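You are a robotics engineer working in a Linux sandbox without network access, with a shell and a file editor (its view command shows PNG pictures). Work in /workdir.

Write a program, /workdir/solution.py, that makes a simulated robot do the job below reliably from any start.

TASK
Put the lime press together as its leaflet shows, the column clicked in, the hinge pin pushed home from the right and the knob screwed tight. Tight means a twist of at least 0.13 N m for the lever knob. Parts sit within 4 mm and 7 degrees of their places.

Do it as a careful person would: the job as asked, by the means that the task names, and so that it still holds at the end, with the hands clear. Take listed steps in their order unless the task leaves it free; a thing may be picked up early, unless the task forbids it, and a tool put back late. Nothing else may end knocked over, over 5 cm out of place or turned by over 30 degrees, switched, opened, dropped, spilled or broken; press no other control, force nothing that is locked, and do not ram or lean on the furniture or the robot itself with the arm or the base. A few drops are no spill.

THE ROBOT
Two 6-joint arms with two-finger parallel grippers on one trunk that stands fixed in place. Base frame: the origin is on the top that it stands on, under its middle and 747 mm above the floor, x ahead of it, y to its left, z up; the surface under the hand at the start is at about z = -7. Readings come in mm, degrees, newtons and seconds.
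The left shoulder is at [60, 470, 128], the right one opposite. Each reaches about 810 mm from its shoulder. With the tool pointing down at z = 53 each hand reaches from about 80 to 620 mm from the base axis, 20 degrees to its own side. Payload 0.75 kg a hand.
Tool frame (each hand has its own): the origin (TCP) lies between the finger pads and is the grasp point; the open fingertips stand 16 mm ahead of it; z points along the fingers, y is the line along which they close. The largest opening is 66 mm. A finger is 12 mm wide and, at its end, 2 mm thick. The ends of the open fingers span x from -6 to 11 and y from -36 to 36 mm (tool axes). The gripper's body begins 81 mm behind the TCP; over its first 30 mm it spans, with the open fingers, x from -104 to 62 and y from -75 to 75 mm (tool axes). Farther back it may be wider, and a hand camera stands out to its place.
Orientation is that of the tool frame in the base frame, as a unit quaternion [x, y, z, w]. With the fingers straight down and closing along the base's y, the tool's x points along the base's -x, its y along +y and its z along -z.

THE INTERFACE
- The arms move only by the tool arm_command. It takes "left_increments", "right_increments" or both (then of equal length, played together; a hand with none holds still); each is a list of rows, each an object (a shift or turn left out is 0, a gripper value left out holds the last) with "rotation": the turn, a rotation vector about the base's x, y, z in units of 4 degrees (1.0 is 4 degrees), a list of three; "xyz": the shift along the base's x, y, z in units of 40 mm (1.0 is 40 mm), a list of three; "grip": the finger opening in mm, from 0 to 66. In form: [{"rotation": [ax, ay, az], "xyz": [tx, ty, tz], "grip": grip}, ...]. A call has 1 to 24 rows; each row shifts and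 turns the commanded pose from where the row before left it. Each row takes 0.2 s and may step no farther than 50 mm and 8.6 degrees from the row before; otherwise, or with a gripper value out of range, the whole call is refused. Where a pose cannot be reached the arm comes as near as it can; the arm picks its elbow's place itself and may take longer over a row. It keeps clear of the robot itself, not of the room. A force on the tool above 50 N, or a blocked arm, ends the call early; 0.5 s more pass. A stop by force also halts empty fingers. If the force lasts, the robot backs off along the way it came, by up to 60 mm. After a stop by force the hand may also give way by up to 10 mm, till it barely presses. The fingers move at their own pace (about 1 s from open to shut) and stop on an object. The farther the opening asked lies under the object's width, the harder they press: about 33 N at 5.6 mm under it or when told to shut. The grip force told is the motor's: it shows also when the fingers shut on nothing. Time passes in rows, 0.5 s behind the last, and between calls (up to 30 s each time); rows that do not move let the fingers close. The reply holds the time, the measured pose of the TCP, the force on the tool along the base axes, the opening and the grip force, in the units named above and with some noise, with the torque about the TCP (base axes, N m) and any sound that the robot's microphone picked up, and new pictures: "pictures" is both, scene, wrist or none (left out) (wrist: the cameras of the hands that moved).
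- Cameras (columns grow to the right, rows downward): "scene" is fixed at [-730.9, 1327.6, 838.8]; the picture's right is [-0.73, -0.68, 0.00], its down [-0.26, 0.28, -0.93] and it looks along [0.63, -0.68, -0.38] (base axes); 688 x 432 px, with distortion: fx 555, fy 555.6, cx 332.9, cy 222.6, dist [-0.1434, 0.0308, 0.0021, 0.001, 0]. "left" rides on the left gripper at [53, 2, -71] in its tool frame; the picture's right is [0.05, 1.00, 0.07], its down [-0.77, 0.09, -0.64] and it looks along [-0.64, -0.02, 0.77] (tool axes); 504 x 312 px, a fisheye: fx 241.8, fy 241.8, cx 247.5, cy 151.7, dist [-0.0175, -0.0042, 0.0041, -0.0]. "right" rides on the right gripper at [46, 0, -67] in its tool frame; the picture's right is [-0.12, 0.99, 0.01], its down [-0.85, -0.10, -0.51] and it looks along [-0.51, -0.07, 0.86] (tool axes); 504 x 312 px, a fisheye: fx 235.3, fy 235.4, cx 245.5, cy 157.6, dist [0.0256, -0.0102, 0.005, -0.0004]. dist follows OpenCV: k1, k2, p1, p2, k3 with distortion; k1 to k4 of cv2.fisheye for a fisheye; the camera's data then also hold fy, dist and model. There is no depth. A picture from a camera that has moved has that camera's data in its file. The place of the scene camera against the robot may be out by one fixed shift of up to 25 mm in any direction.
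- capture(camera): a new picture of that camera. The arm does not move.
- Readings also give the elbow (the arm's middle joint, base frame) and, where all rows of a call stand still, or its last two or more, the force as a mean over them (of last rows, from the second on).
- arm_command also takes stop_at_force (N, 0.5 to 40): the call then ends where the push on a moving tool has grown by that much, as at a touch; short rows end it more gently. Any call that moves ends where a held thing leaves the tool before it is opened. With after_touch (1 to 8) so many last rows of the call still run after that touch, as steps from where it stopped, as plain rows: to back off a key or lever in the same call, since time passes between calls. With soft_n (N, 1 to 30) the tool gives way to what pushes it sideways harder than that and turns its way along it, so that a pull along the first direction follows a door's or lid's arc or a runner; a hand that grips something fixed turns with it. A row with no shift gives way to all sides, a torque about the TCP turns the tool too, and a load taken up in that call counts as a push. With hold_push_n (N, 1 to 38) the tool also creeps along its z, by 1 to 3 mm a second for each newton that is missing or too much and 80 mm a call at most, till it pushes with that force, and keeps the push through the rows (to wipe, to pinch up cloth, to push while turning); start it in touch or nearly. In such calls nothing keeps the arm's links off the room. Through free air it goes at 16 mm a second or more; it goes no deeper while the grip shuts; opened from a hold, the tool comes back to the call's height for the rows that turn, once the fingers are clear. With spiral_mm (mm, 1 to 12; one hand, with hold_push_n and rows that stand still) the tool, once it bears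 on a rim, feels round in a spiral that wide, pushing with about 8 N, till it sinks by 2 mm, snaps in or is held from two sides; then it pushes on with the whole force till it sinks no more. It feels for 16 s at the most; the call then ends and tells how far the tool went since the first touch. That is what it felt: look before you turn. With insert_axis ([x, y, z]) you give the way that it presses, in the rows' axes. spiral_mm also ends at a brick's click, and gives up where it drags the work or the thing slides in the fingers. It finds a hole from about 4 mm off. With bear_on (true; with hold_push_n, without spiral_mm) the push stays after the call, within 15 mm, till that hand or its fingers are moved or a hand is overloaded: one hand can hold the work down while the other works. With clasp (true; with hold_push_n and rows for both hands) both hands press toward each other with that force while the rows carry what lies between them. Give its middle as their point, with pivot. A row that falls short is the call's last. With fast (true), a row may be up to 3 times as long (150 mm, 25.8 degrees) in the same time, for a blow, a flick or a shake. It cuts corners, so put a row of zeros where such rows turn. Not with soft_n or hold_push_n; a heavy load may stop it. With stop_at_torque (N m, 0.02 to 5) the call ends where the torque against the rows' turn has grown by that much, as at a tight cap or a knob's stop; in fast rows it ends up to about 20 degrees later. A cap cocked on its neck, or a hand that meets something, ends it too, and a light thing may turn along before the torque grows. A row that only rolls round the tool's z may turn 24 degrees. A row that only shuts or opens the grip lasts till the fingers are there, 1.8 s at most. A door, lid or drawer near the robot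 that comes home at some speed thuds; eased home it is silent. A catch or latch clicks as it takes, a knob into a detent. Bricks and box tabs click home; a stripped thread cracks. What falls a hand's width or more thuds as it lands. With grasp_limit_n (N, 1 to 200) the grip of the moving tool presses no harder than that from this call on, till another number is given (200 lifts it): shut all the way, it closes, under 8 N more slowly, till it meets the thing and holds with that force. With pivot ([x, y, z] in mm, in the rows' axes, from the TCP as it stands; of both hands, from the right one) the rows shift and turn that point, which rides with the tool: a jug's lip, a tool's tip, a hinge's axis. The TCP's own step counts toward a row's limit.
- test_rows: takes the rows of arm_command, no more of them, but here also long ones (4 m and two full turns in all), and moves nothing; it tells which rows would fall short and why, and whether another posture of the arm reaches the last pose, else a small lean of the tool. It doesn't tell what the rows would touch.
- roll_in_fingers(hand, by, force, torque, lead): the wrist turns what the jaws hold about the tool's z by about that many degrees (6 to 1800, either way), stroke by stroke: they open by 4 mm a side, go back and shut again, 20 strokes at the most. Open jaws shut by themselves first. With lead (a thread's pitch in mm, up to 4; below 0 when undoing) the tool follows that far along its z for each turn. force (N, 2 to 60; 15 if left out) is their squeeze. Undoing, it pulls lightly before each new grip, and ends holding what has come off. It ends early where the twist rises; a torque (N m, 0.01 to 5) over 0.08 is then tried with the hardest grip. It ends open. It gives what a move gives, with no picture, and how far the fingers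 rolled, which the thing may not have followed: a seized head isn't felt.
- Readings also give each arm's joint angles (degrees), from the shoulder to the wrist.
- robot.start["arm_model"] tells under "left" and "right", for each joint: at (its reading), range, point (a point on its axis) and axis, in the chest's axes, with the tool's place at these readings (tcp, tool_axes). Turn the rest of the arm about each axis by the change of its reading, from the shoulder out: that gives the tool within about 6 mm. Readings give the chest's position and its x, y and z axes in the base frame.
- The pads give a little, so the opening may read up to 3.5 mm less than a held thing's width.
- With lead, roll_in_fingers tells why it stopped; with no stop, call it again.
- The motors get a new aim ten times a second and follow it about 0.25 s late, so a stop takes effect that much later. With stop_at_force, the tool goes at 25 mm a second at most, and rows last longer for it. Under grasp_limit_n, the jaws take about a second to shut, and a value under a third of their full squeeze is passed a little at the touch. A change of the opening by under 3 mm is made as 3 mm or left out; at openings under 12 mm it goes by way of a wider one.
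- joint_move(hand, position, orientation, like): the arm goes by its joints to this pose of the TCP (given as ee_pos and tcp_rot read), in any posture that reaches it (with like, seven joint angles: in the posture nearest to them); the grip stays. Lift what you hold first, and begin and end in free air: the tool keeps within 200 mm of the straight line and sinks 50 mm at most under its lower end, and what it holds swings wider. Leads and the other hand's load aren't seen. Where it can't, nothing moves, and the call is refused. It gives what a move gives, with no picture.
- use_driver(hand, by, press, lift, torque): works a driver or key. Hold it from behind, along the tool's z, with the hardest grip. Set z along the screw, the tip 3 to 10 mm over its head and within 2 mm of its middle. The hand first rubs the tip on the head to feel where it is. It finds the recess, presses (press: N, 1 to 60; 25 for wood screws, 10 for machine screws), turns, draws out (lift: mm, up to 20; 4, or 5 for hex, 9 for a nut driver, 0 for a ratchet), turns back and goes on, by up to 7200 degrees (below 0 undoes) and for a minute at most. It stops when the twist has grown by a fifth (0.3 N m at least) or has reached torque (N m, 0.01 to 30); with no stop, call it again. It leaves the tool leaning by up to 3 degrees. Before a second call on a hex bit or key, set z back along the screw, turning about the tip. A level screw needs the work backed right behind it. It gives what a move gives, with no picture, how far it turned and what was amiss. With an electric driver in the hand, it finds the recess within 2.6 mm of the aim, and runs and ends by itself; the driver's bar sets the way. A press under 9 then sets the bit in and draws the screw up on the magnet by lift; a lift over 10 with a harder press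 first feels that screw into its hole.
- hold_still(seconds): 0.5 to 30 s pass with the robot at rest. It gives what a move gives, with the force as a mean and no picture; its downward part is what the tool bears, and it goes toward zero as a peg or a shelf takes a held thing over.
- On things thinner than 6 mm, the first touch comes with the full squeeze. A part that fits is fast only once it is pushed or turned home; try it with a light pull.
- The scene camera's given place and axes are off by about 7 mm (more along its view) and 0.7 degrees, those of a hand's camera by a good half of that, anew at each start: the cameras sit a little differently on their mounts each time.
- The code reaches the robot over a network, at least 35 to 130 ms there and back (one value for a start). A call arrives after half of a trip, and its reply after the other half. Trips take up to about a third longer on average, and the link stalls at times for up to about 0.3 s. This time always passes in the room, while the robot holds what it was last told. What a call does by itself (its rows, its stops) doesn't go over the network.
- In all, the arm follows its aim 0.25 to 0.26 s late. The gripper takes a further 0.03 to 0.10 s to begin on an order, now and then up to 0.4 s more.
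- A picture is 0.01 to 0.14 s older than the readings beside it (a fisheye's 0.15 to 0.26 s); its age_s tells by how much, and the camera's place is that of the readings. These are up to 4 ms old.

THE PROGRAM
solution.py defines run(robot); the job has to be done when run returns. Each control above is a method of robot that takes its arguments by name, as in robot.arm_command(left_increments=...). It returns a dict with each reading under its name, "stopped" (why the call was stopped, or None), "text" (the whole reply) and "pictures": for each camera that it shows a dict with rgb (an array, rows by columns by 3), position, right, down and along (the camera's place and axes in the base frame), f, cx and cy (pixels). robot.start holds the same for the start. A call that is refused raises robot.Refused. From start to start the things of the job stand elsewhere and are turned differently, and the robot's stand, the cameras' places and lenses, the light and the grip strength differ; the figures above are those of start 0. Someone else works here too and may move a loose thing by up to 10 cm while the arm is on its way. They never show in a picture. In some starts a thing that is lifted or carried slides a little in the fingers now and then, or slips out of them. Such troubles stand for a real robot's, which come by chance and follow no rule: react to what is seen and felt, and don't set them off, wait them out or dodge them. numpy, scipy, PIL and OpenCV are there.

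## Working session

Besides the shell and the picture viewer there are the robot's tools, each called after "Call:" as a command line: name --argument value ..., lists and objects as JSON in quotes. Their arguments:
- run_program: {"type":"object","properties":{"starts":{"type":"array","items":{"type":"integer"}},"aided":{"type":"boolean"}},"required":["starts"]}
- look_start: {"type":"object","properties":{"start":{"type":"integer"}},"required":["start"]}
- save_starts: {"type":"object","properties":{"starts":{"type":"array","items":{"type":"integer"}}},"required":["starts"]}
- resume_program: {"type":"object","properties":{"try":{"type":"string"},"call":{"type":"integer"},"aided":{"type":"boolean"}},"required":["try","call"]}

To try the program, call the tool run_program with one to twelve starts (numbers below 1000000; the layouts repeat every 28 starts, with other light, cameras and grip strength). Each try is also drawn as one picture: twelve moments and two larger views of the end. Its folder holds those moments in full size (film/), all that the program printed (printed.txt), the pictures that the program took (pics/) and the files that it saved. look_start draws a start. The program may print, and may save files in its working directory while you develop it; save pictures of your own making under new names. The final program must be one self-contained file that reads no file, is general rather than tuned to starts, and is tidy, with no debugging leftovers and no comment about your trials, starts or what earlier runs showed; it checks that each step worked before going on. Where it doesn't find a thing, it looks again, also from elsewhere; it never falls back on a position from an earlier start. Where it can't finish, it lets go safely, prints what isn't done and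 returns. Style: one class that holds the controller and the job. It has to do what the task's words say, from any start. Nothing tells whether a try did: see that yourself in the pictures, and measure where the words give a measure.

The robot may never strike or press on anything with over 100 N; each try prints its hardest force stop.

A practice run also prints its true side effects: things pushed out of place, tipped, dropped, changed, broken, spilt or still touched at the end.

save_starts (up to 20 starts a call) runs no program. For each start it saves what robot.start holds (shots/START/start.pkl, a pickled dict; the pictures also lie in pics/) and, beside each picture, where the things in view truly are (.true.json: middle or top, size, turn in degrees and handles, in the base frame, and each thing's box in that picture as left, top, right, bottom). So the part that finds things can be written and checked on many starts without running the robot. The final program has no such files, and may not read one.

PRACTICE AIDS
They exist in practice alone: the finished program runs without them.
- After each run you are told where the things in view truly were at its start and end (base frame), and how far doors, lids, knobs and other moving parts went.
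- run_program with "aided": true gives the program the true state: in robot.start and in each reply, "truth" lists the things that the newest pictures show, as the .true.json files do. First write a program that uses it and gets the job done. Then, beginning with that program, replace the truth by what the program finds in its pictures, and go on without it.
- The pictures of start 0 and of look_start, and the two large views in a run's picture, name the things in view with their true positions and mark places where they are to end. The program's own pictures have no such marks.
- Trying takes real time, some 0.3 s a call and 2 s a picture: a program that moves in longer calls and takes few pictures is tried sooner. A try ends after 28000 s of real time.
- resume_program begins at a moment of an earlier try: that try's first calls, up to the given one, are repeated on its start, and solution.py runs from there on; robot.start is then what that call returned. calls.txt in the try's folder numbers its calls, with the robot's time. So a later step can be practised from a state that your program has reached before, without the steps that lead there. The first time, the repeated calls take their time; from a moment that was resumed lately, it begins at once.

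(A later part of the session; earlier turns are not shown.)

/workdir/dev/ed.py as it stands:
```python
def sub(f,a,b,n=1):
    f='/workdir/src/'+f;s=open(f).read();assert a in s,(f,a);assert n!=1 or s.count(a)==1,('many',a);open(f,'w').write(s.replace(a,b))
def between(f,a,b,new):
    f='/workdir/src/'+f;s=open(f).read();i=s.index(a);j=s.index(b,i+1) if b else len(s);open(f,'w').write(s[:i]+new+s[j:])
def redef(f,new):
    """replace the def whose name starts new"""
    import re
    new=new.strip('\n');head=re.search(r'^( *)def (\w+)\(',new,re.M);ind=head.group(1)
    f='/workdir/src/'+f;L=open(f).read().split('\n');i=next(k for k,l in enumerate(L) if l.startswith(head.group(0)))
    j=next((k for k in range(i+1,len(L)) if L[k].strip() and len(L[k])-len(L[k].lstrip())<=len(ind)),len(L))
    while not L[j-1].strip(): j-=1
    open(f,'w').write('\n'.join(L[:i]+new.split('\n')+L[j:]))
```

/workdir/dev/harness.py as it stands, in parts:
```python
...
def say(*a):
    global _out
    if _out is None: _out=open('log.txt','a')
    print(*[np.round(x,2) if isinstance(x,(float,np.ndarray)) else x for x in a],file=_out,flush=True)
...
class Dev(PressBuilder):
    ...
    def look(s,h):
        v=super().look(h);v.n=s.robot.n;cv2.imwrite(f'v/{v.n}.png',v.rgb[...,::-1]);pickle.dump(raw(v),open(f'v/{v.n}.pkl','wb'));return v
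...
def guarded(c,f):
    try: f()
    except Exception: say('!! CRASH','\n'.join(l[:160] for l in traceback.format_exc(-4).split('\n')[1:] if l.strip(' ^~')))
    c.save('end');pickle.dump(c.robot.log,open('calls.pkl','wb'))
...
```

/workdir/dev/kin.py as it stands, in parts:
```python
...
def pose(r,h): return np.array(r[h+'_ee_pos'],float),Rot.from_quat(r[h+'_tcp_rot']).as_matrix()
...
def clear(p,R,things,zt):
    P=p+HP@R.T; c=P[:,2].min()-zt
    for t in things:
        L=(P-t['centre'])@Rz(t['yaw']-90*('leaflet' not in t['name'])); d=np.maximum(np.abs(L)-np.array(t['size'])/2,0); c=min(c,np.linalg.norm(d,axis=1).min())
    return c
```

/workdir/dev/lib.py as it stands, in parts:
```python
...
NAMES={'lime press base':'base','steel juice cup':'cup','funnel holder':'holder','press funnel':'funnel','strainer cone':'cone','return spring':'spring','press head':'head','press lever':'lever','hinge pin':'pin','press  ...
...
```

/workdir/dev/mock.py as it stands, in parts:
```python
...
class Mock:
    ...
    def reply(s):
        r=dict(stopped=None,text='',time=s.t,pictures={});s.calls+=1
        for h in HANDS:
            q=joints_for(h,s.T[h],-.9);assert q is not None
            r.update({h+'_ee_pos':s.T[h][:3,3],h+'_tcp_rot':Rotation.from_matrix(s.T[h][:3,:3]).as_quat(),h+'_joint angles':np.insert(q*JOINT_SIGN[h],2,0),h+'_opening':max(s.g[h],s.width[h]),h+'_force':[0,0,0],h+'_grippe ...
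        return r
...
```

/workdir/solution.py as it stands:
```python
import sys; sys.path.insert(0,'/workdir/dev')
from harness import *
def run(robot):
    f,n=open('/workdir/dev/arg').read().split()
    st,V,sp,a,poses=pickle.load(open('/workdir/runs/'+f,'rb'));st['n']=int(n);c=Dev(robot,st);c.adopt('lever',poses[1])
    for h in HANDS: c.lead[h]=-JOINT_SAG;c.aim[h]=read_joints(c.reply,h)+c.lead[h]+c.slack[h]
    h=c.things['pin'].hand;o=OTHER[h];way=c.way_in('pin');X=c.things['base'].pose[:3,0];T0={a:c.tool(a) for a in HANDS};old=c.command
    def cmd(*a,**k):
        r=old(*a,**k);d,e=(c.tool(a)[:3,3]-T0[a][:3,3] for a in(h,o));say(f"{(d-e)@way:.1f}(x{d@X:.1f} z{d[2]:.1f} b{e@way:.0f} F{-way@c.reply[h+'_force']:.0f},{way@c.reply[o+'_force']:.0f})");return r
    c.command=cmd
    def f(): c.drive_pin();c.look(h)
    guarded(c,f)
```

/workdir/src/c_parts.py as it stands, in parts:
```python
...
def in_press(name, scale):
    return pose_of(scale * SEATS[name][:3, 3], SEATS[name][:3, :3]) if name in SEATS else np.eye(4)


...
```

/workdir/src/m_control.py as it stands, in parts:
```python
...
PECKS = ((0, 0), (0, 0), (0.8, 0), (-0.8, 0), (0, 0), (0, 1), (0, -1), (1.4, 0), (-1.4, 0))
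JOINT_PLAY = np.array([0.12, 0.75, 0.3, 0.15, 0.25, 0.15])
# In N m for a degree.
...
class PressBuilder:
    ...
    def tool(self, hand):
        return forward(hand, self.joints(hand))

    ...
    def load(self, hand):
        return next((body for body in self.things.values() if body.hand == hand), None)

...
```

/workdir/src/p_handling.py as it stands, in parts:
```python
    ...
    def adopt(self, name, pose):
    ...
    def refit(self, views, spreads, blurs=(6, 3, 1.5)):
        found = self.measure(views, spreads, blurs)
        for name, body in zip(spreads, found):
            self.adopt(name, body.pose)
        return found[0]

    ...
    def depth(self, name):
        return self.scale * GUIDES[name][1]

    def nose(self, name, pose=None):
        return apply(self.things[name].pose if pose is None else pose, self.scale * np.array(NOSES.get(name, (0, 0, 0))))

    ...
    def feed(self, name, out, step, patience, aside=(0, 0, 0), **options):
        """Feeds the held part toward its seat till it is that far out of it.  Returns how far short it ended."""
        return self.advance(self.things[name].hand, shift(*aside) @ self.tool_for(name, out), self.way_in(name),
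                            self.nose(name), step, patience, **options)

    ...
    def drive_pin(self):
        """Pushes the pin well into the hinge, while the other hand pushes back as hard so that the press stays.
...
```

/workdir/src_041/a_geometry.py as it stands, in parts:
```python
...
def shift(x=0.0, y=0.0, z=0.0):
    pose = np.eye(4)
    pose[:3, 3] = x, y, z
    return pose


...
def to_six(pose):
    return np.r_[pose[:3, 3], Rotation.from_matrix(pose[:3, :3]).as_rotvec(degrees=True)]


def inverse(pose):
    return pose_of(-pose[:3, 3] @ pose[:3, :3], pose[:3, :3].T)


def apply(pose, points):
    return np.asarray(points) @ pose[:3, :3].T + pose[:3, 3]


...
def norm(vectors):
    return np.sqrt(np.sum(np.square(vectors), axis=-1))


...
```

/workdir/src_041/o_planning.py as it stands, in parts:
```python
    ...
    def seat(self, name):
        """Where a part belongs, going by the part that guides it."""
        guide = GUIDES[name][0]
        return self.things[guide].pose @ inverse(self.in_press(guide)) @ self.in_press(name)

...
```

```bash
cd /workdir/dev && cat > /tmp/e.py <<'EOF'
from ed import *
sub('m_control.py','JOINT_PLAY = ','WIGGLE = np.array([(0, -1), (0, -2), (1, -1), (2, 0), (1, 1), (0, 2), (-1, 1), (-2, 0), (-1, -1), (0, 0)] * 3)\nJOINT_PLAY = ')
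EOF
python3 /tmp/e.py 2>&1 || PYTHONPATH=. python3 /tmp/e.py; grep -n WIGGLE ../src/*.py
cd /workdir && python3 - <<'EOF'
s=open('solution.py').read()
s=s.replace("def f(): c.drive_pin();c.look(h)","def f():\n        try: c.drive_pin()\n        finally: del c.command\n        c.look(h)")
open('solution.py','w').write(s)
EOF
cat dev/arg; cat dev/lib.py
```

```text
Traceback (most recent call last):
  File "/tmp/e.py", line 1, in <module>
    from ed import *
ModuleNotFoundError: No module named 'ed'
../src/m_control.py:17:WIGGLE = np.array([(0, -1), (0, -2), (1, -1), (2, 0), (1, 1), (0, 2), (-1, 1), (-2, 0), (-1, -1), (0, 0)] * 3)
../src/p_handling.py:384:        other, leans = OTHER[hand], iter(WIGGLE)
../src/p_handling.py:393:        for count in range(len(WIGGLE)):
045_start34/v/m0771.pkl 783
import pickle,sys,glob,time,os
sys.path.insert(0,'/workdir/dev')
os.environ.setdefault('OPENBLAS_NUM_THREADS','1')
import linecache
_src=''.join(open(_f).read() for _f in sorted(glob.glob('/workdir/src/*.py')));linecache.cache['SRC']=(len(_src),None,_src.splitlines(True),'SRC');exec(compile(_src,'SRC','exec'))
from mont import mont
np.set_printoptions(precision=2,suppress=True,linewidth=200)
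NAMES={'lime press base':'base','steel juice cup':'cup','funnel holder':'holder','press funnel':'funnel','strainer cone':'cone','return spring':'spring','press head':'head','press lever':'lever','hinge pin':'pin','press column':'column','lever knob':'knob','press parts rack':'rack'}
def rawview(s,pose):
    p=s['pic'];img=channels(p['rgb'])
    dark=(cv2.GaussianBlur(p['rgb'].max(2),(0,0),2)<62).astype(np.uint8)&(img[...,1]<img[...,0]*1.2+3);dark=cv2.morphologyEx(dark,cv2.MORPH_OPEN,np.ones((5,5)));n,lab,st,_=cv2.connectedComponentsWithStats(dark)
    bad=np.isin(lab,[i for i in range(1,n) if st[i,4]>3000]);bad[[0,-1]]=1;bad[:,[0,-1]]=1
    return Record(hand=s['cam'],lens=lens_of(p),pose=pose,image=img,rgb=p['rgb'],clear=1-cv2.dilate(bad.astype(np.uint8),np.ones((9,9))),grain=5.,tag=s['tag'])
def load11():
    S=sum([pickle.load(open(f'/workdir/runs/{d}/log.pkl','rb'))['shots'] for d in ['005_start11','006_start11']],[])
    C=pickle.load(open('/workdir/dev/cal11.pkl','rb'))[0][0][1]
    return S,[rawview(s,c) for s,c in zip(S,C)]
def overlay(v,bodies,centre=None,half=None,n=480,blockers=(),draw=True):
    if centre is None: x0=y0=0;k=n/504;size=(n,int(312*k))
    else:
        c=project(v,np.array(centre,float));h=half*v.lens.focal[0]/norm(centre-v.pose[:3,3]);x0,y0=c-h;k=n/(2*h);size=(n,n)
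    im=cv2.warpAffine(np.ascontiguousarray(v.rgb[...,::-1]),np.array([[k,0,-k*x0],[0,k,-k*y0]]),size,flags=cv2.INTER_CUBIC)
    for i,b in enumerate(bodies if draw else []):
        e=visible_edges(v,b,[*bodies,*blockers])
        for s in (e.spots-[x0,y0])*k: cv2.circle(im,(int(s[0]*16),int(s[1]*16)),14,[(255,0,255),(0,0,255),(255,255,0),(0,255,255),(255,80,0)][i%5],-1,cv2.LINE_AA,4)
    return np.ascontiguousarray(im[::-1,::-1])
def plane(v,F,xr,yr,k=6,grid=10):
    x=np.arange(xr[0],xr[1],1/k);y=np.arange(yr[1],yr[0],-1/k);W=apply(F,np.stack(np.broadcast_arrays(x[None],y[:,None],0),-1))
    im=sample(np.ascontiguousarray(v.rgb[...,::-1]),project(v,W),cv2.INTER_CUBIC)
    for gx in range(int(np.ceil(xr[0]/grid))*grid,xr[1],grid):
        cv2.putText(im,str(gx),(int((gx-xr[0])*k)-6,10),0,.35,(255,255,255))
        for gy in range(int(np.ceil(yr[0]/grid))*grid,yr[1],grid):
            cv2.drawMarker(im,(int((gx-xr[0])*k),int((yr[1]-gy)*k)),(255,0,255),0,4)
            cv2.putText(im,str(gy),(0,int((yr[1]-gy)*k)+3),0,.35,(255,255,255))
    return im
import json
def from_pics(d,start):
    st=pickle.load(open(f'/workdir/shots/{start}/start.pkl','rb'));S=[]
    for f in sorted(glob.glob(d+'/pics/*.json'))[3:]:
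        p=json.load(open(f));h=f.split('_')[-1][:-5]
        if h not in HANDS: continue
        p['rgb']=cv2.imread(f[:-4]+'png')[...,::-1].copy();m=inverse(read_tool(st,h))@camera_pose(st['pictures'][h])
        S.append(dict(cam=h,pic=p,tag='',mount=m,q=joints_for(h,camera_pose(p)@inverse(m),-3)))
    return S
def truth_of(k):
    T={}
    for f in glob.glob(f'/workdir/shots/{k}/pics/*.true.json'):
        for t in json.load(open(f))['things']: T[NAMES.get(t['name'],t['name'])]=t
    return T
def true11():
    S,V=load11();o,MT=pickle.load(open('/workdir/dev/cal11.pkl','rb'));o=o[0][0]
    for s,v in zip(S,V):
        i=12*HANDS.index(v.hand);v.clear=clear_of_fingers(v.lens,MT[v.hand]@from_six(o[i+6:i+12]),s['read'][v.hand+'_opening'],v.rgb.shape)
    return S,V
def masked(v):
    im=(255*(v.rgb[...,::-1]/255.)**.6).astype(np.uint8).copy();cv2.drawContours(im,cv2.findContours(v.clear,cv2.RETR_LIST,1)[0],-1,(255,0,255));return im
K12=[0,1,3,6,9,10,13,15,18,19,22,26]
def survey_of(k): return pickle.load(open(f'/workdir/runs/011_start{k}/survey.pkl','rb'))[0]
def true_pose(n,t,s):
    z=t['foot_top_z'][0];P=shift(*t['centre'][:2],z)
    if n=='pin': return P@turn('z',t['yaw']+180)@shift(-9.15*s)
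    if n=='leaflet': return P@turn('z',t['yaw']+90)@shift(-t['size'][1]/2)
    return P@turn('z',t['yaw']-90)@shift(-s*dict(base=50,holder=45.6,head=42.5,lever=72.8).get(n,0))
def cal_of(k,f='cal12.pkl'):
    V=survey_of(k);e,z,L=pickle.load(open('/workdir/dev/'+f,'rb'))[k][:3]
    sights=[finger_sight([v for v in V if v.hand==h]) for h in HANDS]
    for v in V: prepare(v,e)
    return V,e,sights,[Record(a=V[i],b=V[j],one=a,two=b) for i,j,a,b in L]
def true_world(k):
    from mock import Mock
    c=PressBuilder(Mock(k));T=truth_of(k);T.update(json.load(open('/workdir/dev/extra_truth.json')).get(str(k),{}) if os.path.exists('/workdir/dev/extra_truth.json') else {});T['leaflet']=T.get('lime press leaflet');c.scale=T['base']['size'][1]/160;c.table=T['base']['foot_top_z'][0]
    for n in ('base',*SEATS,'leaflet'):
        if T.get(n): c.things[n]=body_of(c.shape(n),true_pose(n,T[n],c.scale));c.things[n].pose[2,3]=max(c.things[n].pose[2,3],c.table)
    y=T['column']['yaw']%180-270;c.things['rack']=body_of(c.shape('rack'),shift(*T['column']['centre'][:2],c.table)@turn('z',y)@shift(*-c.scale*COLUMN_IN_RACK[:2]))
    return c,T
```

Call:
resume_program --try "045_start34" --call 783 --aided true

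```text
start 34: the program ran to its end; ended at 1031 s after 62 calls; force stops 0; side effects: press pin is still touched; picture: runs/050_start34/film.png
truly, at the start (base frame, mm): lime press base middle [344.0, -84.0, 35.0], turned -85.0 degrees; steel juice cup middle [193.0, -68.0, 17.0], turned 150.0 degrees; funnel holder middle [272.0, -248.0, 5.0], turned -93.0 degrees; press funnel middle [549.0, 165.0, 11.0], turned 99.0 degrees; strainer cone middle [10.0, -181.0, 10.0], turned -119.0 degrees; return spring middle [195.0, -443.0, 14.0], turned 80.0 degrees; press head middle [335.0, -363.0, 8.0], turned -87.0 degrees; press lever middle [393.0, 144.0, 26.0], turned 68.0 degrees; hinge pin middle [459.0, 215.0, 4.0], turned 87.0 degrees; press column middle [489.0, 165.0, 85.0], turned 70.0 degrees; lever knob middle [239.0, 48.0, 7.0], turned -89.0 degrees; press parts rack middle [409.0, 151.0, 12.0], turned -110.0 degrees; lime press leaflet middle [561.0, -326.0, 125.0], turned -91.0 degrees; green clay cup middle [341.0, 409.0, 19.0], turned -128.0 degrees
truly, at the end (base frame, mm): lime press base middle [301.0, -15.0, 35.0], turned 14.0 degrees; steel juice cup middle [307.0, -39.0, 28.0], turned 119.0 degrees; funnel holder middle [300.0, -11.0, 90.0], turned 14.0 degrees; press funnel middle [306.0, -38.0, 80.0], turned 75.0 degrees; strainer cone middle [306.0, -38.0, 106.0], turned -133.0 degrees; return spring middle [289.0, 33.0, 126.0], turned 11.0 degrees; press head middle [299.0, -8.0, 163.0], turned 14.0 degrees; press lever middle [308.0, -36.0, 203.0], turned 16.0 degrees; hinge pin middle [314.0, 41.0, 205.0], turned 16.0 degrees; press column middle [289.0, 33.0, 131.0], turned 14.0 degrees; press parts rack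 middle [409.0, 152.0, 12.0], turned -110.0 degrees; green clay cup middle [341.0, 409.0, 19.0], turned -128.0 degrees
```

```bash
cd /workdir/dev && ./lg 050 | tr '\n' ' '
```

```text
1.3(x-.3 z1.3 b-1 F4,8) 1.9(x0.0 z1.5 b-1 F5,10) 2.0(x0.2 z1.4 b-1 F6,12) 2.1(x0.7 z1.1 b-1 F10,13) 2.1(x0.7 z1.1 b-1 F10,12) 2.2(x0.8 z0.7 b-1 F9,12) 2.3(x1.1 z0.0 b-1 F11,12) 2.3(x1.1 z-.1 b-1 F9,12) 2.5(x1.1 z-.4 b-1 F8,12) 2.8(x1.3 z-1.6 b-1 F6,11) 2.8(x1.5 z-1.9 b-1 F6,11) 2.9(x1.5 z-1.9 b-1 F10,10) 3.0(x1.5 z-1.9 b-1 F10,10) 3.0(x1.5 z-1.7 b-1 F13,12) 3.1(x1.3 z-1.6 b-1 F14,11) 3.1(x0.1 z-.3 b-1 F14,11) 3.2(x-.2 z0.0 b-1 F13,12) 3.3(x-.3 z0.6 b-1 F13,11) 3.3(x-.7 z1.5 b-1 F14,11) 3.5(x-.6 z1.5 b-1 F12,12) 3.5(x-.6 z1.5 b-1 F11,13) 3.5(x-.6 z1.4 b-1 F10,13) 3.6(x-.7 z1.4 b-1 F10,13) 3.7(x-.8 z1.3 b-1 F9,12) 3.7(x-.7 z1.3 b-1 F11,12) 3.8(x-.4 z0.8 b-1 F10,13) 3.9(x0.5 z-1.1 b-1 F9,12) 3.9(x0.6 z-1.1 b-1 F9,12) 4.0(x0.6 z-1.2 b-1 F9,13) 4.1(x0.8 z-1.2 b-1 F10,14) 4.2(x0.9 z-1.2 b-1 F11,13) 4.5(x1.2 z-1.0 b-1 F15,14) 4.5(x1.2 z-1.0 b-1 F14,14) 4.6(x1.2 z-1.0 b-1 F15,15) 4.6(x1.2 z-1.0 b-1 F15,13) 4.7(x0.5 z-.8 b-1 F17,13) 4.9(x0.5 z-.6 b-1 F16,13) 4.9(x0.2 z-.4 b-1 F18,14) 5.2(x-.9 z1.0 b-1 F16,14) 5.3(x-.9 z1.1 b-1 F17,12) 5.3(x-.8 z1.1 b-1 F16,13) 5.4(x-1.4 z1.3 b-1 F11,12) 5.5(x-1.4 z1.4 b-1 F12,13) 5.5(x-1.2 z1.1 b-1 F11,14) 5.7(x-.8 z1.1 b-1 F11,13) 6.0(x0.2 z0.4 b-1 F13,14) 6.1(x0.3 z0.2 b-1 F13,14) 6.5(x0.5 z-1.3 b-1 F12,13) 6.5(x0.6 z-1.5 b-1 F12,14) 6.6(x0.8 z-1.5 b-1 F12,15) 6.7(x0.9 z-1.5 b-1 F11,16) 6.8(x0.9 z-1.4 b-1 F15,16) 6.8(x0.9 z-1.4 b-1 F16,16) 6.9(x0.9 z-1.3 b-1 F16,15) 6.9(x0.9 z-1.3 b-1 F16,15) 6.9(x0.4 z-.5 b-1 F17,16) 7.0(x0.3 z-.1 b-1 F18,14) 7.3(x-.7 z1.5 b-1 F18,16) 7.5(x-1.7 z2.8 b-1 F1,9) 3.7(x-1.2 z3.1 b5 F0,-3) == end call 845 t 1031.3 cpu 2 
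```

```bash
cd /workdir/dev && cat pins.py; cat show.py; ./lg 045_start34 700 800; ls ../runs/050_start34 ../runs/050_start34/v
```

```text
from harness import *
for d in sorted(sum([glob.glob(f'/workdir/runs/{a}*') for a in sys.argv[1:]],[])):
    if not os.path.exists(d+'/calls.pkl'): continue
    L=pickle.load(open(d+'/calls.pkl','rb'));T={};run=[];c=Dev(None,d+'/state_end.pkl');s=c.scale
    for i,(n,k,kw,r) in enumerate(L):
        for t in r.get('truth') or []: T[NAMES.get(t['name'],t['name'])]=t
        both='left_increments' in kw and 'right_increments' in kw and len(kw['left_increments'])==1
        if both:
            if not run:
                first=L[i-1][3];h='left' if first['left_opening']>5 else 'right';B=shift(*T['column']['centre'])@turn('z',T['base']['yaw']-90);way=-B[:3,1]
                lv=inverse(B)@shift(*T['lever']['centre'])@turn('z',T['lever']['yaw']-90)@shift(-72.8*s)
                head=f"{os.path.basename(d)} {n} s{s:.2f} {h[0]} lever xy {lv[:2,3].round(1)} top {T['lever']['foot_top_z'][1]-T['column']['foot_top_z'][1]-14.6*s:.1f} foot {T['lever']['foot_top_z'][0]-T['column']['foot_top_z'][1]+34*s:.1f} yaw {heading(lv[:2,0]):.1f}: "
            p=[(np.array(r[a+'_ee_pos'])-first[a+'_ee_pos'])@way for a in (h,OTHER[h])]
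            run.append(f"{p[0]-p[1]:.0f}/{(np.array(r[OTHER[h]+'_force'])-r[h+'_force'])@way/2:.0f}"+'!'*bool(r['stopped']))
        elif run: print(head+' '.join(run));run=[]
"""show.py RUN call[b..][n][:zoomhalf] ... : overlays of saved measurements (n = no marks); zoom centres on the nose, with c on the middle"""
from harness import *
d=sorted(glob.glob(f'/workdir/runs/{sys.argv[1]}*'))[0];ims=[];zoom=any(':' in a for a in sys.argv[2:])
for a in sys.argv[2:]:
    a,_,z=a.partition(':');n=int(a.rstrip('nbc'));c,V,sp,_,poses=shot(f'{d}/v/m{n:04d}'+'b'*a.count('b')+'.pkl');B=[body_of(press_shape(tuple(c.done),c.scale) if k=='press' else c.shape(k),p) for k,p in zip(sp,poses)];k0=list(sp)[0]
    for v,p in zip(V,poses[len(sp):]): v.pose=p
    for v in V:
        im=overlay(v,B,*((apply(B[0].pose,B[0].shape.middle if 'c' in a else c.scale*np.array(NOSES.get(k0,(0,0,0)))),float(z),330) if z else (None,None,504)),blockers=[b for k,b in c.things.items() if k not in sp and not('press' in sp and k in c.done)]+c.hands(),draw='n' not in a);cv2.putText(im,f'{n} {v.hand}',(4,14),0,.5,(255,255,255));ims.append(im)
cv2.imwrite('/tmp/a.png',mont(ims,min(len(ims),(3 if len(ims) in(5,6) else 4) if zoom else 2 if len(ims) in(2,4) else 3)))
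710 adv 1.5 n13 [.4 .4 -2] r0.5 F [0 0 5]
718 m2 press s0.55/257 [-.8 .8 -.2 0 0 .3]
718 m1 lever s0.66/267 [.8 -.1 -.7 1.3 -.8 .1]
718 ## fitted lever 718
718 # grasp pin left c1.7 [-4 0 19 0 180 0]
722 m1 pin s0.65/54 [-.4 -.4 -1.1 .6 -.1 -2]
728 adv -1.8 n5 [1 0 1.9] r0.3 F [-2 1 2]
729 grip 16.3 33.1
732 m1 pin s0.74/50 [.2 -.1 -1.2 .1 -2 0]
735 m1 pin s0.73/50 [.1 0 -.2 0 -.1 0]
740 m2 press s0.57/532 [-1.5 -.3 -.3 -.2 .1 -.1]
743 adv .6 n2 [-.5 -.2 -.1] r0.3 F [6 -6 1]
750 m1 pin s0.64/98 [-.3 -.1 .4 0 .1 0]
750 m pin s0.62/98 [-.1 0 .2 0 .4 0] press s0.55/1065 [-.3 -.2 -.2 0 .1 0]
750 m pin s0.63/98 [0 .1 -.1 0 .1 0] lever s0.59/453 [.4 .2 -1.1 .9 .3 .3]
753 adv -.1 n3 [0 0 .6] r0.3 F [-4 6 -4]
757 m pin s0.61/66 [.3 -.1 -.7 0 -1.9 0] lever s0.59/287 [.7 .4 0 .2 -.1 .1]
767 adv .3 n10 [.1 -1.4 .8] r0.3 F [1 2 -2]
771 m pin s0.58/62 [0 .2 -.2 0 -3.5 -.1] lever s0.58/284 [-.6 .9 .6 -.2 0 .1]
772 grip .0 24.9
783 adv 1.9 n9 [1.9 .2 1.5] r0.6 F [-4 -3 -5]
792 STOPPED stopped in row 1 (left hand): the arm was blocked; the commanded pose is now the measured one
798 m pin s0.51/54 [1.6 0 -.2 0 1.7 0] lever s0.58/385 [-.7 .1 -.6 1.2 -.9 -1.3]
../runs/050_start34:
calls.pkl
calls.txt
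film
film.png
log.txt
pics
printed.txt
solution.py
state_end.pkl
v

../runs/050_start34/v:
845.pkl
845.png
```

```bash
cd /workdir/dev && python3 show.py 045_start34 757n:28 771n:28 798n:28 && python3 pins.py 041 045
```

```text
041_start29 738 s0.97 l lever xy [-1.1 -0.1] top 0.9 foot -2.1 yaw 1.0: 1/4 5/6 8/7 13/7 17/8
041_start37 735 s1.04 l lever xy [ 0.6 -0.1] top 1.8 foot -3.6 yaw 0.0: 2/6 3/5 6/7 12/8 18/8
041_start39 771 s1.00 l lever xy [-0.6 -0.4] top 0.4 foot -3.1 yaw 0.0: -0/5 0/8 3/9 4/11 15/10
041_start40 999 s0.94 l lever xy [ 0.4 -0.9] top 1.2 foot -2.9 yaw -0.0: 4/3 7/5 16/5
041_start42 1218 s1.04 l lever xy [ 0.1 -0.3] top 0.8 foot -3.5 yaw 1.0: 2/6 4/8 9/8 12/7 15/9 17/11
045_start30 848 s1.02 l lever xy [-0.4 -0.6] top 0.1 foot -3.3 yaw 0.0: 0/6 5/4 5/6 12/8 17/7
045_start31 839 s1.00 r lever xy [ 0.8 -0.4] top 1.3 foot -2.8 yaw 0.0: 1/8 1/8 1/9 4/10 4/13 5/14 5/15 6/18 16/15
045_start32 860 s1.03 l lever xy [-0.9 -1.7] top 0.9 foot -2.9 yaw -1.0: -0/6 2/8 7/10 14/9 18/12
045_start33 724 s0.94 l lever xy [ 0.  -1.2] top 1.3 foot -3.1 yaw 1.0: 1/6 2/11 2/7 2/13 2/14 3/15 8/11 8/18 8/16 9/17 9/21 10/17 15/16 15/22
045_start34 784 s1.00 l lever xy [-0.7 -0.4] top 1.4 foot -2.1 yaw 0.0: 1/5 2/8 2/9 3/10 3/12 3/16 3/17 4/18 10/-0!
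045_start34 1019 s1.00 l lever xy [ -63.6 -156.6] top -211.6 foot -191.1 yaw 56.0: 3/3 3/6 4/6 4/8 4/11 4/13 4/15 3/1!
045_start34 1382 s1.00 l lever xy [ -63.6 -156.6] top -211.6 foot -191.1 yaw 56.0: 1/5 1/8 2/7 2/10 3/11 3/12 4/15 4/15 5/0!
045_start35 787 s1.02 l lever xy [-0.9 -0.2] top 1.2 foot -2.5 yaw 0.0: -0/5 -0/9 0/11 1/14 1/15 1/16 5/15 5/19 5/0!
045_start35 959 s1.02 r lever xy [-0.3 -0.2] top 1.2 foot -2.5 yaw -2.0: 1/5 1/6 1/9 2/11 2/15 2/15 3/16 5/17 5/-0!
045_start35 1144 s1.02 r lever xy [ 96.  152.9] top -215.8 foot -194.5 yaw -100.0: 7/1 8/6 12/6 12/10 11/9 19/12
045_start42 765 s1.04 l lever xy [-0.9  0.6] top 0.8 foot -3.5 yaw -0.0: 3/6 5/3 7/8 10/8 13/10 17/12
```

View /tmp/a.png

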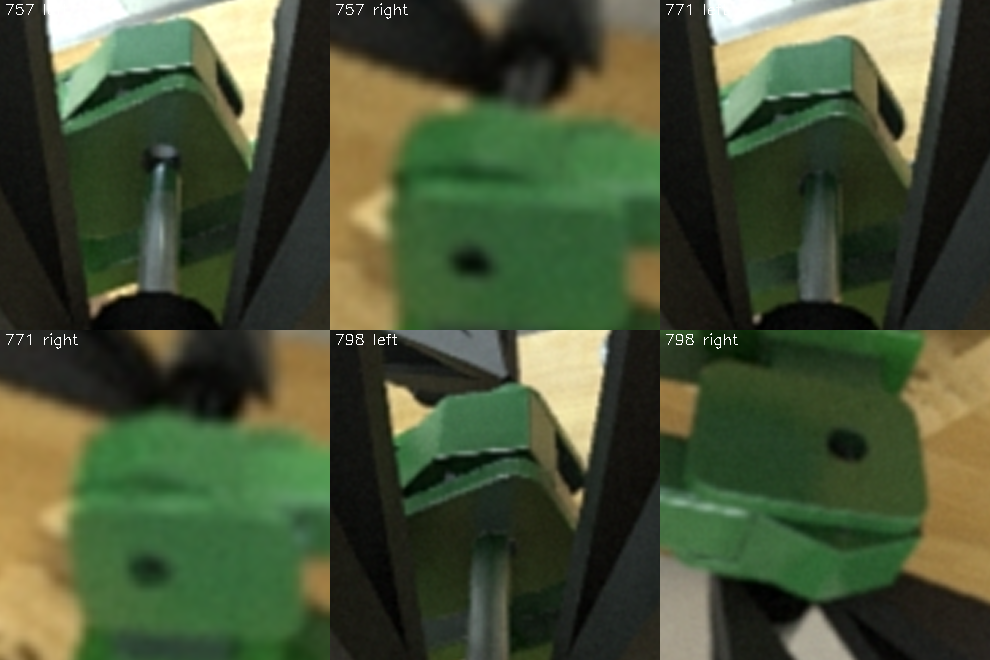

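```bash
cd /workdir/dev && cat > t19.py <<'EOF'
from harness import *
for d in sorted(sum([glob.glob(f'/workdir/runs/{a}*') for a in sys.argv[1:]],[])):
    if not os.path.exists(d+'/calls.pkl'): continue
    L=pickle.load(open(d+'/calls.pkl','rb'));T={};run=[]
    M=sorted((int(os.path.basename(f)[1:5]),len(f),f) for f in glob.glob(d+'/v/m*.pkl'))
    for i,(n,k,kw,r) in enumerate(L):
        for t in r.get('truth') or []: T[NAMES.get(t['name'],t['name'])]=t
        both='left_increments' in kw and 'right_increments' in kw and len(kw['left_increments'])==1
        if both:
            if not run:
                first=L[i-1][3];h='left' if first['left_opening']>5 else 'right'
                m=[x for x in M if x[0]<n]
                if not m: break
                st,V,sp,a,poses=pickle.load(open(m[-1][2],'rb'));c=Dev(None,st);s=c.scale
                if list(sp)!=['pin','lever']: break
                B=c.things['base'].pose;way=-B[:3,1]
                c.adopt('pin',poses[0]);c.adopt('lever',poses[1]);P=inverse(c.seat('pin'))@poses[0];ax=P[:3,0];nose=apply(P,s*np.array(NOSES['pin']))-s*np.array(NOSES['pin'])
                lv=to_six(inverse(B@c.in_press('lever'))@poses[1])
                g=apply(c.things['pin'].grip,s*np.array([-7,0,8.8]))
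                head=f"{os.path.basename(d)[:3]}_{d[-2:]} {n} {h[0]} in {nose[0]+32*s:.1f} x{nose[1]:.1f} z{nose[2]:.1f} yaw {np.degrees(ax[1]):.1f} pitch {np.degrees(ax[2]):.1f} lever {lv[3:].round(1)} trueyaw {(T['pin']['yaw']-T['base']['yaw']+90)%180-90:.0f} dz {T['pin']['centre'][2]-T['column']['centre'][2]-73*s:.1f} grip {g.round(1)} tilt {np.degrees(c.tool(h)[:3,2]@way):.0f}: "
            p=[(np.array(r[a+'_ee_pos'])-first[a+'_ee_pos'])@way for a in (h,OTHER[h])]
            run.append(f"{p[0]-p[1]:.0f}/{(np.array(r[OTHER[h]+'_force'])-r[h+'_force'])@way/2:.0f}"+'!'*bool(r['stopped']))
        elif run: print(head+str(len(run)),run[-1]);run=[]
print(T['pin'])
EOF
python3 t19.py 041 045 046 047 048
```

```text
041_29 738 l in 3.7 x0.2 z0.8 yaw -1.2 pitch 0.8 lever [1.5 1.2 0.5] trueyaw 1 dz 1.4 grip [ 3.5 -0.2  9.6] tilt -0: 5 17/8
041_37 735 l in 3.3 x0.1 z2.0 yaw -1.7 pitch 2.0 lever [0.6 1.6 0. ] trueyaw 0 dz 1.0 grip [2.9 0.1 7.6] tilt -1: 5 18/8
041_39 771 l in 3.2 x-0.9 z1.5 yaw -0.8 pitch 1.5 lever [1.3 1.  0.2] trueyaw 0 dz 1.2 grip [ 3.4 -0.1 10.2] tilt -1: 5 15/10
041_40 999 l in 3.8 x-0.5 z1.2 yaw -1.3 pitch 1.2 lever [ 0.8  1.7 -0.1] trueyaw 0 dz 2.1 grip [ 2.4 -0.  10.5] tilt 1: 3 16/5
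041_42 1218 l in 3.4 x-0.9 z0.4 yaw -1.1 pitch 0.5 lever [0.7 1.3 0.8] trueyaw 2 dz 0.8 grip [ 3.1 -0.3  9.1] tilt -1: 6 17/11
045_30 848 l in 3.6 x-0.6 z1.4 yaw -1.7 pitch 1.4 lever [-0.   1.3 -0.1] trueyaw 0 dz 0.6 grip [ 3.7 -0.   8.8] tilt -0: 5 17/7
045_31 839 r in 3.5 x0.9 z2.0 yaw 0.0 pitch 3.2 lever [0.7 1.1 0.2] trueyaw -1 dz 0.7 grip [ 2.7 -0.   9.4] tilt 10: 9 16/15
045_32 860 l in 3.1 x-1.2 z1.8 yaw -1.4 pitch 1.8 lever [0.5 0.8 0.3] trueyaw -1 dz 0.6 grip [ 1.5 -0.  10.4] tilt 3: 5 18/12
045_33 724 l in 3.3 x-0.8 z1.4 yaw -1.9 pitch 1.3 lever [0.9 1.4 0.6] trueyaw 1 dz 1.6 grip [ 2.1  0.1 10.2] tilt 9: 14 15/22
045_34 784 l in 3.6 x-1.2 z1.4 yaw -1.4 pitch 3.2 lever [0.1 0.9 0.4] trueyaw 0 dz -0.9 grip [2.7 0.1 6.8] tilt -4: 9 10/-0!
045_34 1019 l in 1.9 x-0.8 z2.0 yaw -2.3 pitch 1.1 lever [ 1.3 -2.4  3.9] trueyaw 3 dz -2.9 grip [ 2.2  0.2 10. ] tilt -1: 8 3/1!
045_34 1382 l in 4.3 x-1.3 z-1.8 yaw -0.7 pitch -0.1 lever [ 2.4 -2.6  6.8] trueyaw 8 dz -8.9 grip [ 2.5  0.1 10.5] tilt -6: 9 5/0!
045_35 787 l in 3.6 x-0.5 z-0.0 yaw -0.1 pitch -0.3 lever [-0.   1.2  0.2] trueyaw 2 dz -0.2 grip [ 1.7 -0.   9.6] tilt -1: 9 5/0!
045_35 959 r in 3.6 x1.1 z0.2 yaw 0.6 pitch 1.2 lever [ 0.5  1.5 -1.2] trueyaw -3 dz 0.8 grip [ 2.5  0.  10.5] tilt 9: 9 5/-0!
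045_35 1144 r in 2.0 x-0.2 z1.8 yaw 1.7 pitch 0.1 lever [-2.3  0.8  6.2] trueyaw 6 dz -1.2 grip [ 1.3 -0.2 10.5] tilt 13: 6 19/12
045_42 765 l in 3.0 x-0.2 z0.6 yaw -0.7 pitch 0.3 lever [0.4 1.1 0.2] trueyaw 2 dz 0.8 grip [ 2.9 -0.3  8.9] tilt -2: 6 17/12
048_34 783 l in 2.7 x-0.8 z1.4 yaw -1.0 pitch 2.1 lever [0.  0.7 0.5] trueyaw 0 dz -0.9 grip [2.7 0.2 6.8] tilt -3: 3 5/9
{'name': 'hinge pin', 'centre': [307.0, 37.0, 202.0], 'size': [46.0, 18.0, 18.0], 'yaw': 12.0, 'tilt': 18, 'foot_top_z': [190.0, 215.0]}
```

```bash
cd /workdir && cat > dev/pinlib.py <<'EOF'
from harness import *
def begin(robot):
    f,n=open('/workdir/dev/arg').read().split()[:2]
    st,V,sp,a,poses=pickle.load(open('/workdir/runs/'+f,'rb'));st['n']=int(n);c=Dev(robot,st)
    for k,p in zip(sp,poses): c.adopt(k,p)
    return c
def tell(c,tag=''):
    s=c.scale;h=c.things['pin'].hand;B=c.things['base'].pose;T=c.robot.truth
    P=inverse(c.seat('pin'))@c.things['pin'].pose;ax=P[:3,0];nose=apply(P,s*np.array(NOSES['pin']))-s*np.array(NOSES['pin'])
    lv=to_six(inverse(B@c.in_press('lever')@shift(z=24*s))@c.things['lever'].pose@shift(z=24*s));way=-B[:3,1]
    say(f"{c.robot.n} {tag} in {nose[0]+32*s:.1f} x{nose[1]:.1f} z{nose[2]:.1f} yaw {np.degrees(ax[1]):.1f} pitch {np.degrees(ax[2]):.1f} lever {lv.round(1)} F{(np.array(c.reply[h+'_force'])@B[:3,:3]).round() if h else ''} true in {(np.array(T['pin']['centre'])-T['column']['centre'])@way+34.3*s:.0f} col {T['column']['centre'][:2]}")
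def see(c,tag=''):
    h=c.things['pin'].hand;c.quiet=True;c.refit([c.look(h),c.look(OTHER[h])],{"pin":IN_HAND,"lever":AT_REST},(4,2,1));c.quiet=False;c.shots.clear();tell(c,tag)
EOF
cat > solution.py <<'EOF'
import sys; sys.path.insert(0,'/workdir/dev')
from pinlib import *
def run(robot):
    c=begin(robot);d=c.depth('pin')
    def f():
        tell(c)
        for k in (5,7,9,11,13,15,17):
            c.feed('pin',d-k,1.5,4);see(c)
    guarded(c,f)
EOF
echo "045_start34/v/m0771.pkl 771" > dev/arg
```

```text
(no output)
```

Call:
resume_program --try "045_start34" --call 771 --aided true

```text
start 34: the program ran to its end; ended at 962 s after 0 calls; force stops 0; side effects: press pin is still touched; picture: runs/051_start34/film.png
truly, at the start (base frame, mm): lime press base middle [344.0, -84.0, 35.0], turned -85.0 degrees; steel juice cup middle [193.0, -68.0, 17.0], turned 150.0 degrees; funnel holder middle [272.0, -248.0, 5.0], turned -93.0 degrees; press funnel middle [549.0, 165.0, 11.0], turned 99.0 degrees; strainer cone middle [10.0, -181.0, 10.0], turned -119.0 degrees; return spring middle [195.0, -443.0, 14.0], turned 80.0 degrees; press head middle [335.0, -363.0, 8.0], turned -87.0 degrees; press lever middle [393.0, 144.0, 26.0], turned 68.0 degrees; hinge pin middle [459.0, 215.0, 4.0], turned 87.0 degrees; press column middle [489.0, 165.0, 85.0], turned 70.0 degrees; lever knob middle [239.0, 48.0, 7.0], turned -89.0 degrees; press parts rack middle [409.0, 151.0, 12.0], turned -110.0 degrees; lime press leaflet middle [561.0, -326.0, 125.0], turned -91.0 degrees; green clay cup middle [341.0, 409.0, 19.0], turned -128.0 degrees
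truly, at the end (base frame, mm): lime press base middle [301.0, -16.0, 35.0], turned 14.0 degrees; steel juice cup middle [307.0, -39.0, 28.0], turned 119.0 degrees; funnel holder middle [300.0, -11.0, 90.0], turned 14.0 degrees; press funnel middle [306.0, -38.0, 80.0], turned 75.0 degrees; strainer cone middle [306.0, -39.0, 106.0], turned -133.0 degrees; return spring middle [289.0, 32.0, 126.0], turned 11.0 degrees; press head middle [299.0, -8.0, 163.0], turned 14.0 degrees; press lever middle [306.0, -37.0, 203.0], turned 14.0 degrees; hinge pin middle [318.0, 41.0, 203.0], turned 14.0 degrees; press column middle [289.0, 33.0, 131.0], turned 14.0 degrees; lever knob middle [153.0, 57.0, 7.0], turned -102.0 degrees; press parts rack middle [409.0, 152.0, 12.0], turned -110.0 degrees; green clay cup middle [341.0, 409.0, 19.0], turned -128.0 degrees
```

```bash
cd /workdir/dev; ./lg 051
```

```text
!! CRASH File "/workdir/dev/harness.py", line 71, in guarded
 try: f()
 File "solution.py", line 6, in f
 tell(c)
 File "/workdir/dev/pinlib.py", line 11, in tell
 say(f"{c.robot.n} {tag} in {nose[0]+32*s:.1f} x{nose[1]:.1f} z{nose[2]:.1f} yaw {np.degrees(ax[1]):.1f} pitch {np.degrees(ax[2]):.1f} lever {lv.round(1)} F{
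KeyError: 'pin'
== end call 771 t 962.1 cpu 1
```

```bash
cd /workdir && python3 - <<'EOF'
s=open('dev/pinlib.py').read()
i=s.index('def begin');j=s.index('def tell')
s=s[:i]+s[j:]
open('dev/pinlib.py','w').write(s)
open('dev/harness.py','a').write('''def begin(robot):
    """the saved state among those named in dev/arg that suits the moment resumed"""
    best=None
    for pat in open('/workdir/dev/arg').read().split():
        for f in glob.glob('/workdir/runs/'+pat):
            x=pickle.load(open(f,'rb'));st=x if isinstance(x,dict) else x[0]
            e=sum(norm(np.subtract(st['last'][h+'_ee_pos'],robot.start[h+'_ee_pos'])) for h in HANDS)+abs(st['last']['time']-robot.start['time'])/50-len(f)/1e4
            if best is None or e<best[0]: best=e,f,x,st
    e,f,x,st=best;c=Dev(robot,st);c.robot.truth=st['truth'];say('from',f[14:],e)
    if not isinstance(x,dict):
        for k,p in zip(x[2],x[4]): c.adopt(k,p)
    return c
''')
EOF
```

```text
(no output)
```

Call:
resume_program --try "045_start34" --call 771 --aided true

```text
start 34: the program ran to its end; ended at 992 s after 44 calls; force stops 0; side effects: press pin is still touched; picture: runs/052_start34/film.png
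truly, at the start (base frame, mm): lime press base middle [344.0, -84.0, 35.0], turned -85.0 degrees; steel juice cup middle [193.0, -68.0, 17.0], turned 150.0 degrees; funnel holder middle [272.0, -248.0, 5.0], turned -93.0 degrees; press funnel middle [549.0, 165.0, 11.0], turned 99.0 degrees; strainer cone middle [10.0, -181.0, 10.0], turned -119.0 degrees; return spring middle [195.0, -443.0, 14.0], turned 80.0 degrees; press head middle [335.0, -363.0, 8.0], turned -87.0 degrees; press lever middle [393.0, 144.0, 26.0], turned 68.0 degrees; hinge pin middle [459.0, 215.0, 4.0], turned 87.0 degrees; press column middle [489.0, 165.0, 85.0], turned 70.0 degrees; lever knob middle [239.0, 48.0, 7.0], turned -89.0 degrees; press parts rack middle [409.0, 151.0, 12.0], turned -110.0 degrees; lime press leaflet middle [561.0, -326.0, 125.0], turned -91.0 degrees; green clay cup middle [341.0, 409.0, 19.0], turned -128.0 degrees
truly, at the end (base frame, mm): lime press base middle [301.0, -16.0, 35.0], turned 14.0 degrees; steel juice cup middle [307.0, -39.0, 28.0], turned 119.0 degrees; funnel holder middle [300.0, -11.0, 90.0], turned 14.0 degrees; press funnel middle [306.0, -38.0, 80.0], turned 75.0 degrees; strainer cone middle [306.0, -39.0, 106.0], turned -133.0 degrees; return spring middle [289.0, 32.0, 126.0], turned 11.0 degrees; press head middle [299.0, -8.0, 163.0], turned 14.0 degrees; press lever middle [305.0, -38.0, 203.0], turned 14.0 degrees; hinge pin middle [305.0, 37.0, 204.0], turned 15.0 degrees; press column middle [289.0, 33.0, 131.0], turned 14.0 degrees; lever knob middle [153.0, 57.0, 7.0], turned -102.0 degrees; press parts rack middle [409.0, 152.0, 12.0], turned -110.0 degrees; green clay cup middle [341.0, 409.0, 19.0], turned -128.0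 degrees
```

```bash
cd /workdir/dev; ./lg 052
```

```text
from 045_start34/v/m0771.pkl .5
771 in 3.6 x-1.2 z1.4 yaw -1.4 pitch 3.2 lever [-1.3 .3 .7 .1 .9 .4] F[-3 1 -2] true in 4 col [289.0, 33.0]
775 adv 1.1 n4 [-.9 -.5 -.8] r0.3 F [7 -4 4]
779 in 3.1 x-.4 z0.8 yaw 1.2 pitch -1.5 lever [-.7 0 .1 .2 .7 .3] F[6 6 5] true in 4 col [289.0, 33.0]
784 adv 1.2 n5 [-1.1 -.7 .1] r0.3 F [5 0 3]
788 in 6.1 x-.8 z1.7 yaw -1.3 pitch 2.8 lever [-.9 -.4 -.1 .1 .7 .2] F[0 5 3] true in 7 col [289.0, 33.0]
792 adv -3.4 n4 [3.1 1.7 .8] r0.2 F [6 -2 1]
796 in 12.2 x-.4 z0.7 yaw -1.5 pitch 3.7 lever [-.7 -.4 0 1.6 1 .3] F[4 6 3] true in 13 col [289.0, 33.0]
796 adv -1.2 n0 [.7 .7 1.6] r4.1 F [7 -2 4]
800 in 12.1 x-.6 z1.2 yaw -1.8 pitch 4.5 lever [-.6 -.7 -.1 1.8 1 .4] F[4 6 3] true in 13 col [289.0, 33.0]
800 adv .9 n0 [-1.4 .1 1.6] r4.9 F [7 -3 3]
804 in 12.8 x-.6 z1.2 yaw -2.1 pitch 5.4 lever [-.7 -.2 .1 2.1 1 .3] F[4 6 3] true in 13 col [289.0, 33.0]
805 adv .2 n1 [-.2 -.2 -.2] r1.0 F [8 -6 4]
809 in 14.9 x-.5 z0.4 yaw -.4 pitch 1.1 lever [-.8 -.1 .6 2.4 1.2 .2] F[8 7 3] true in 15 col [289.0, 33.0]
811 adv .9 n2 [-.7 -.7 -.1] r0.4 F [5 -1 2]
815 in 16.8 x-.6 z0.6 yaw -.1 pitch -.8 lever [-1.2 .6 .6 1.6 1.2 0] F[3 6 2] true in 17 col [289.0, 33.0]
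== end call 815 t 992.0 cpu 2
```

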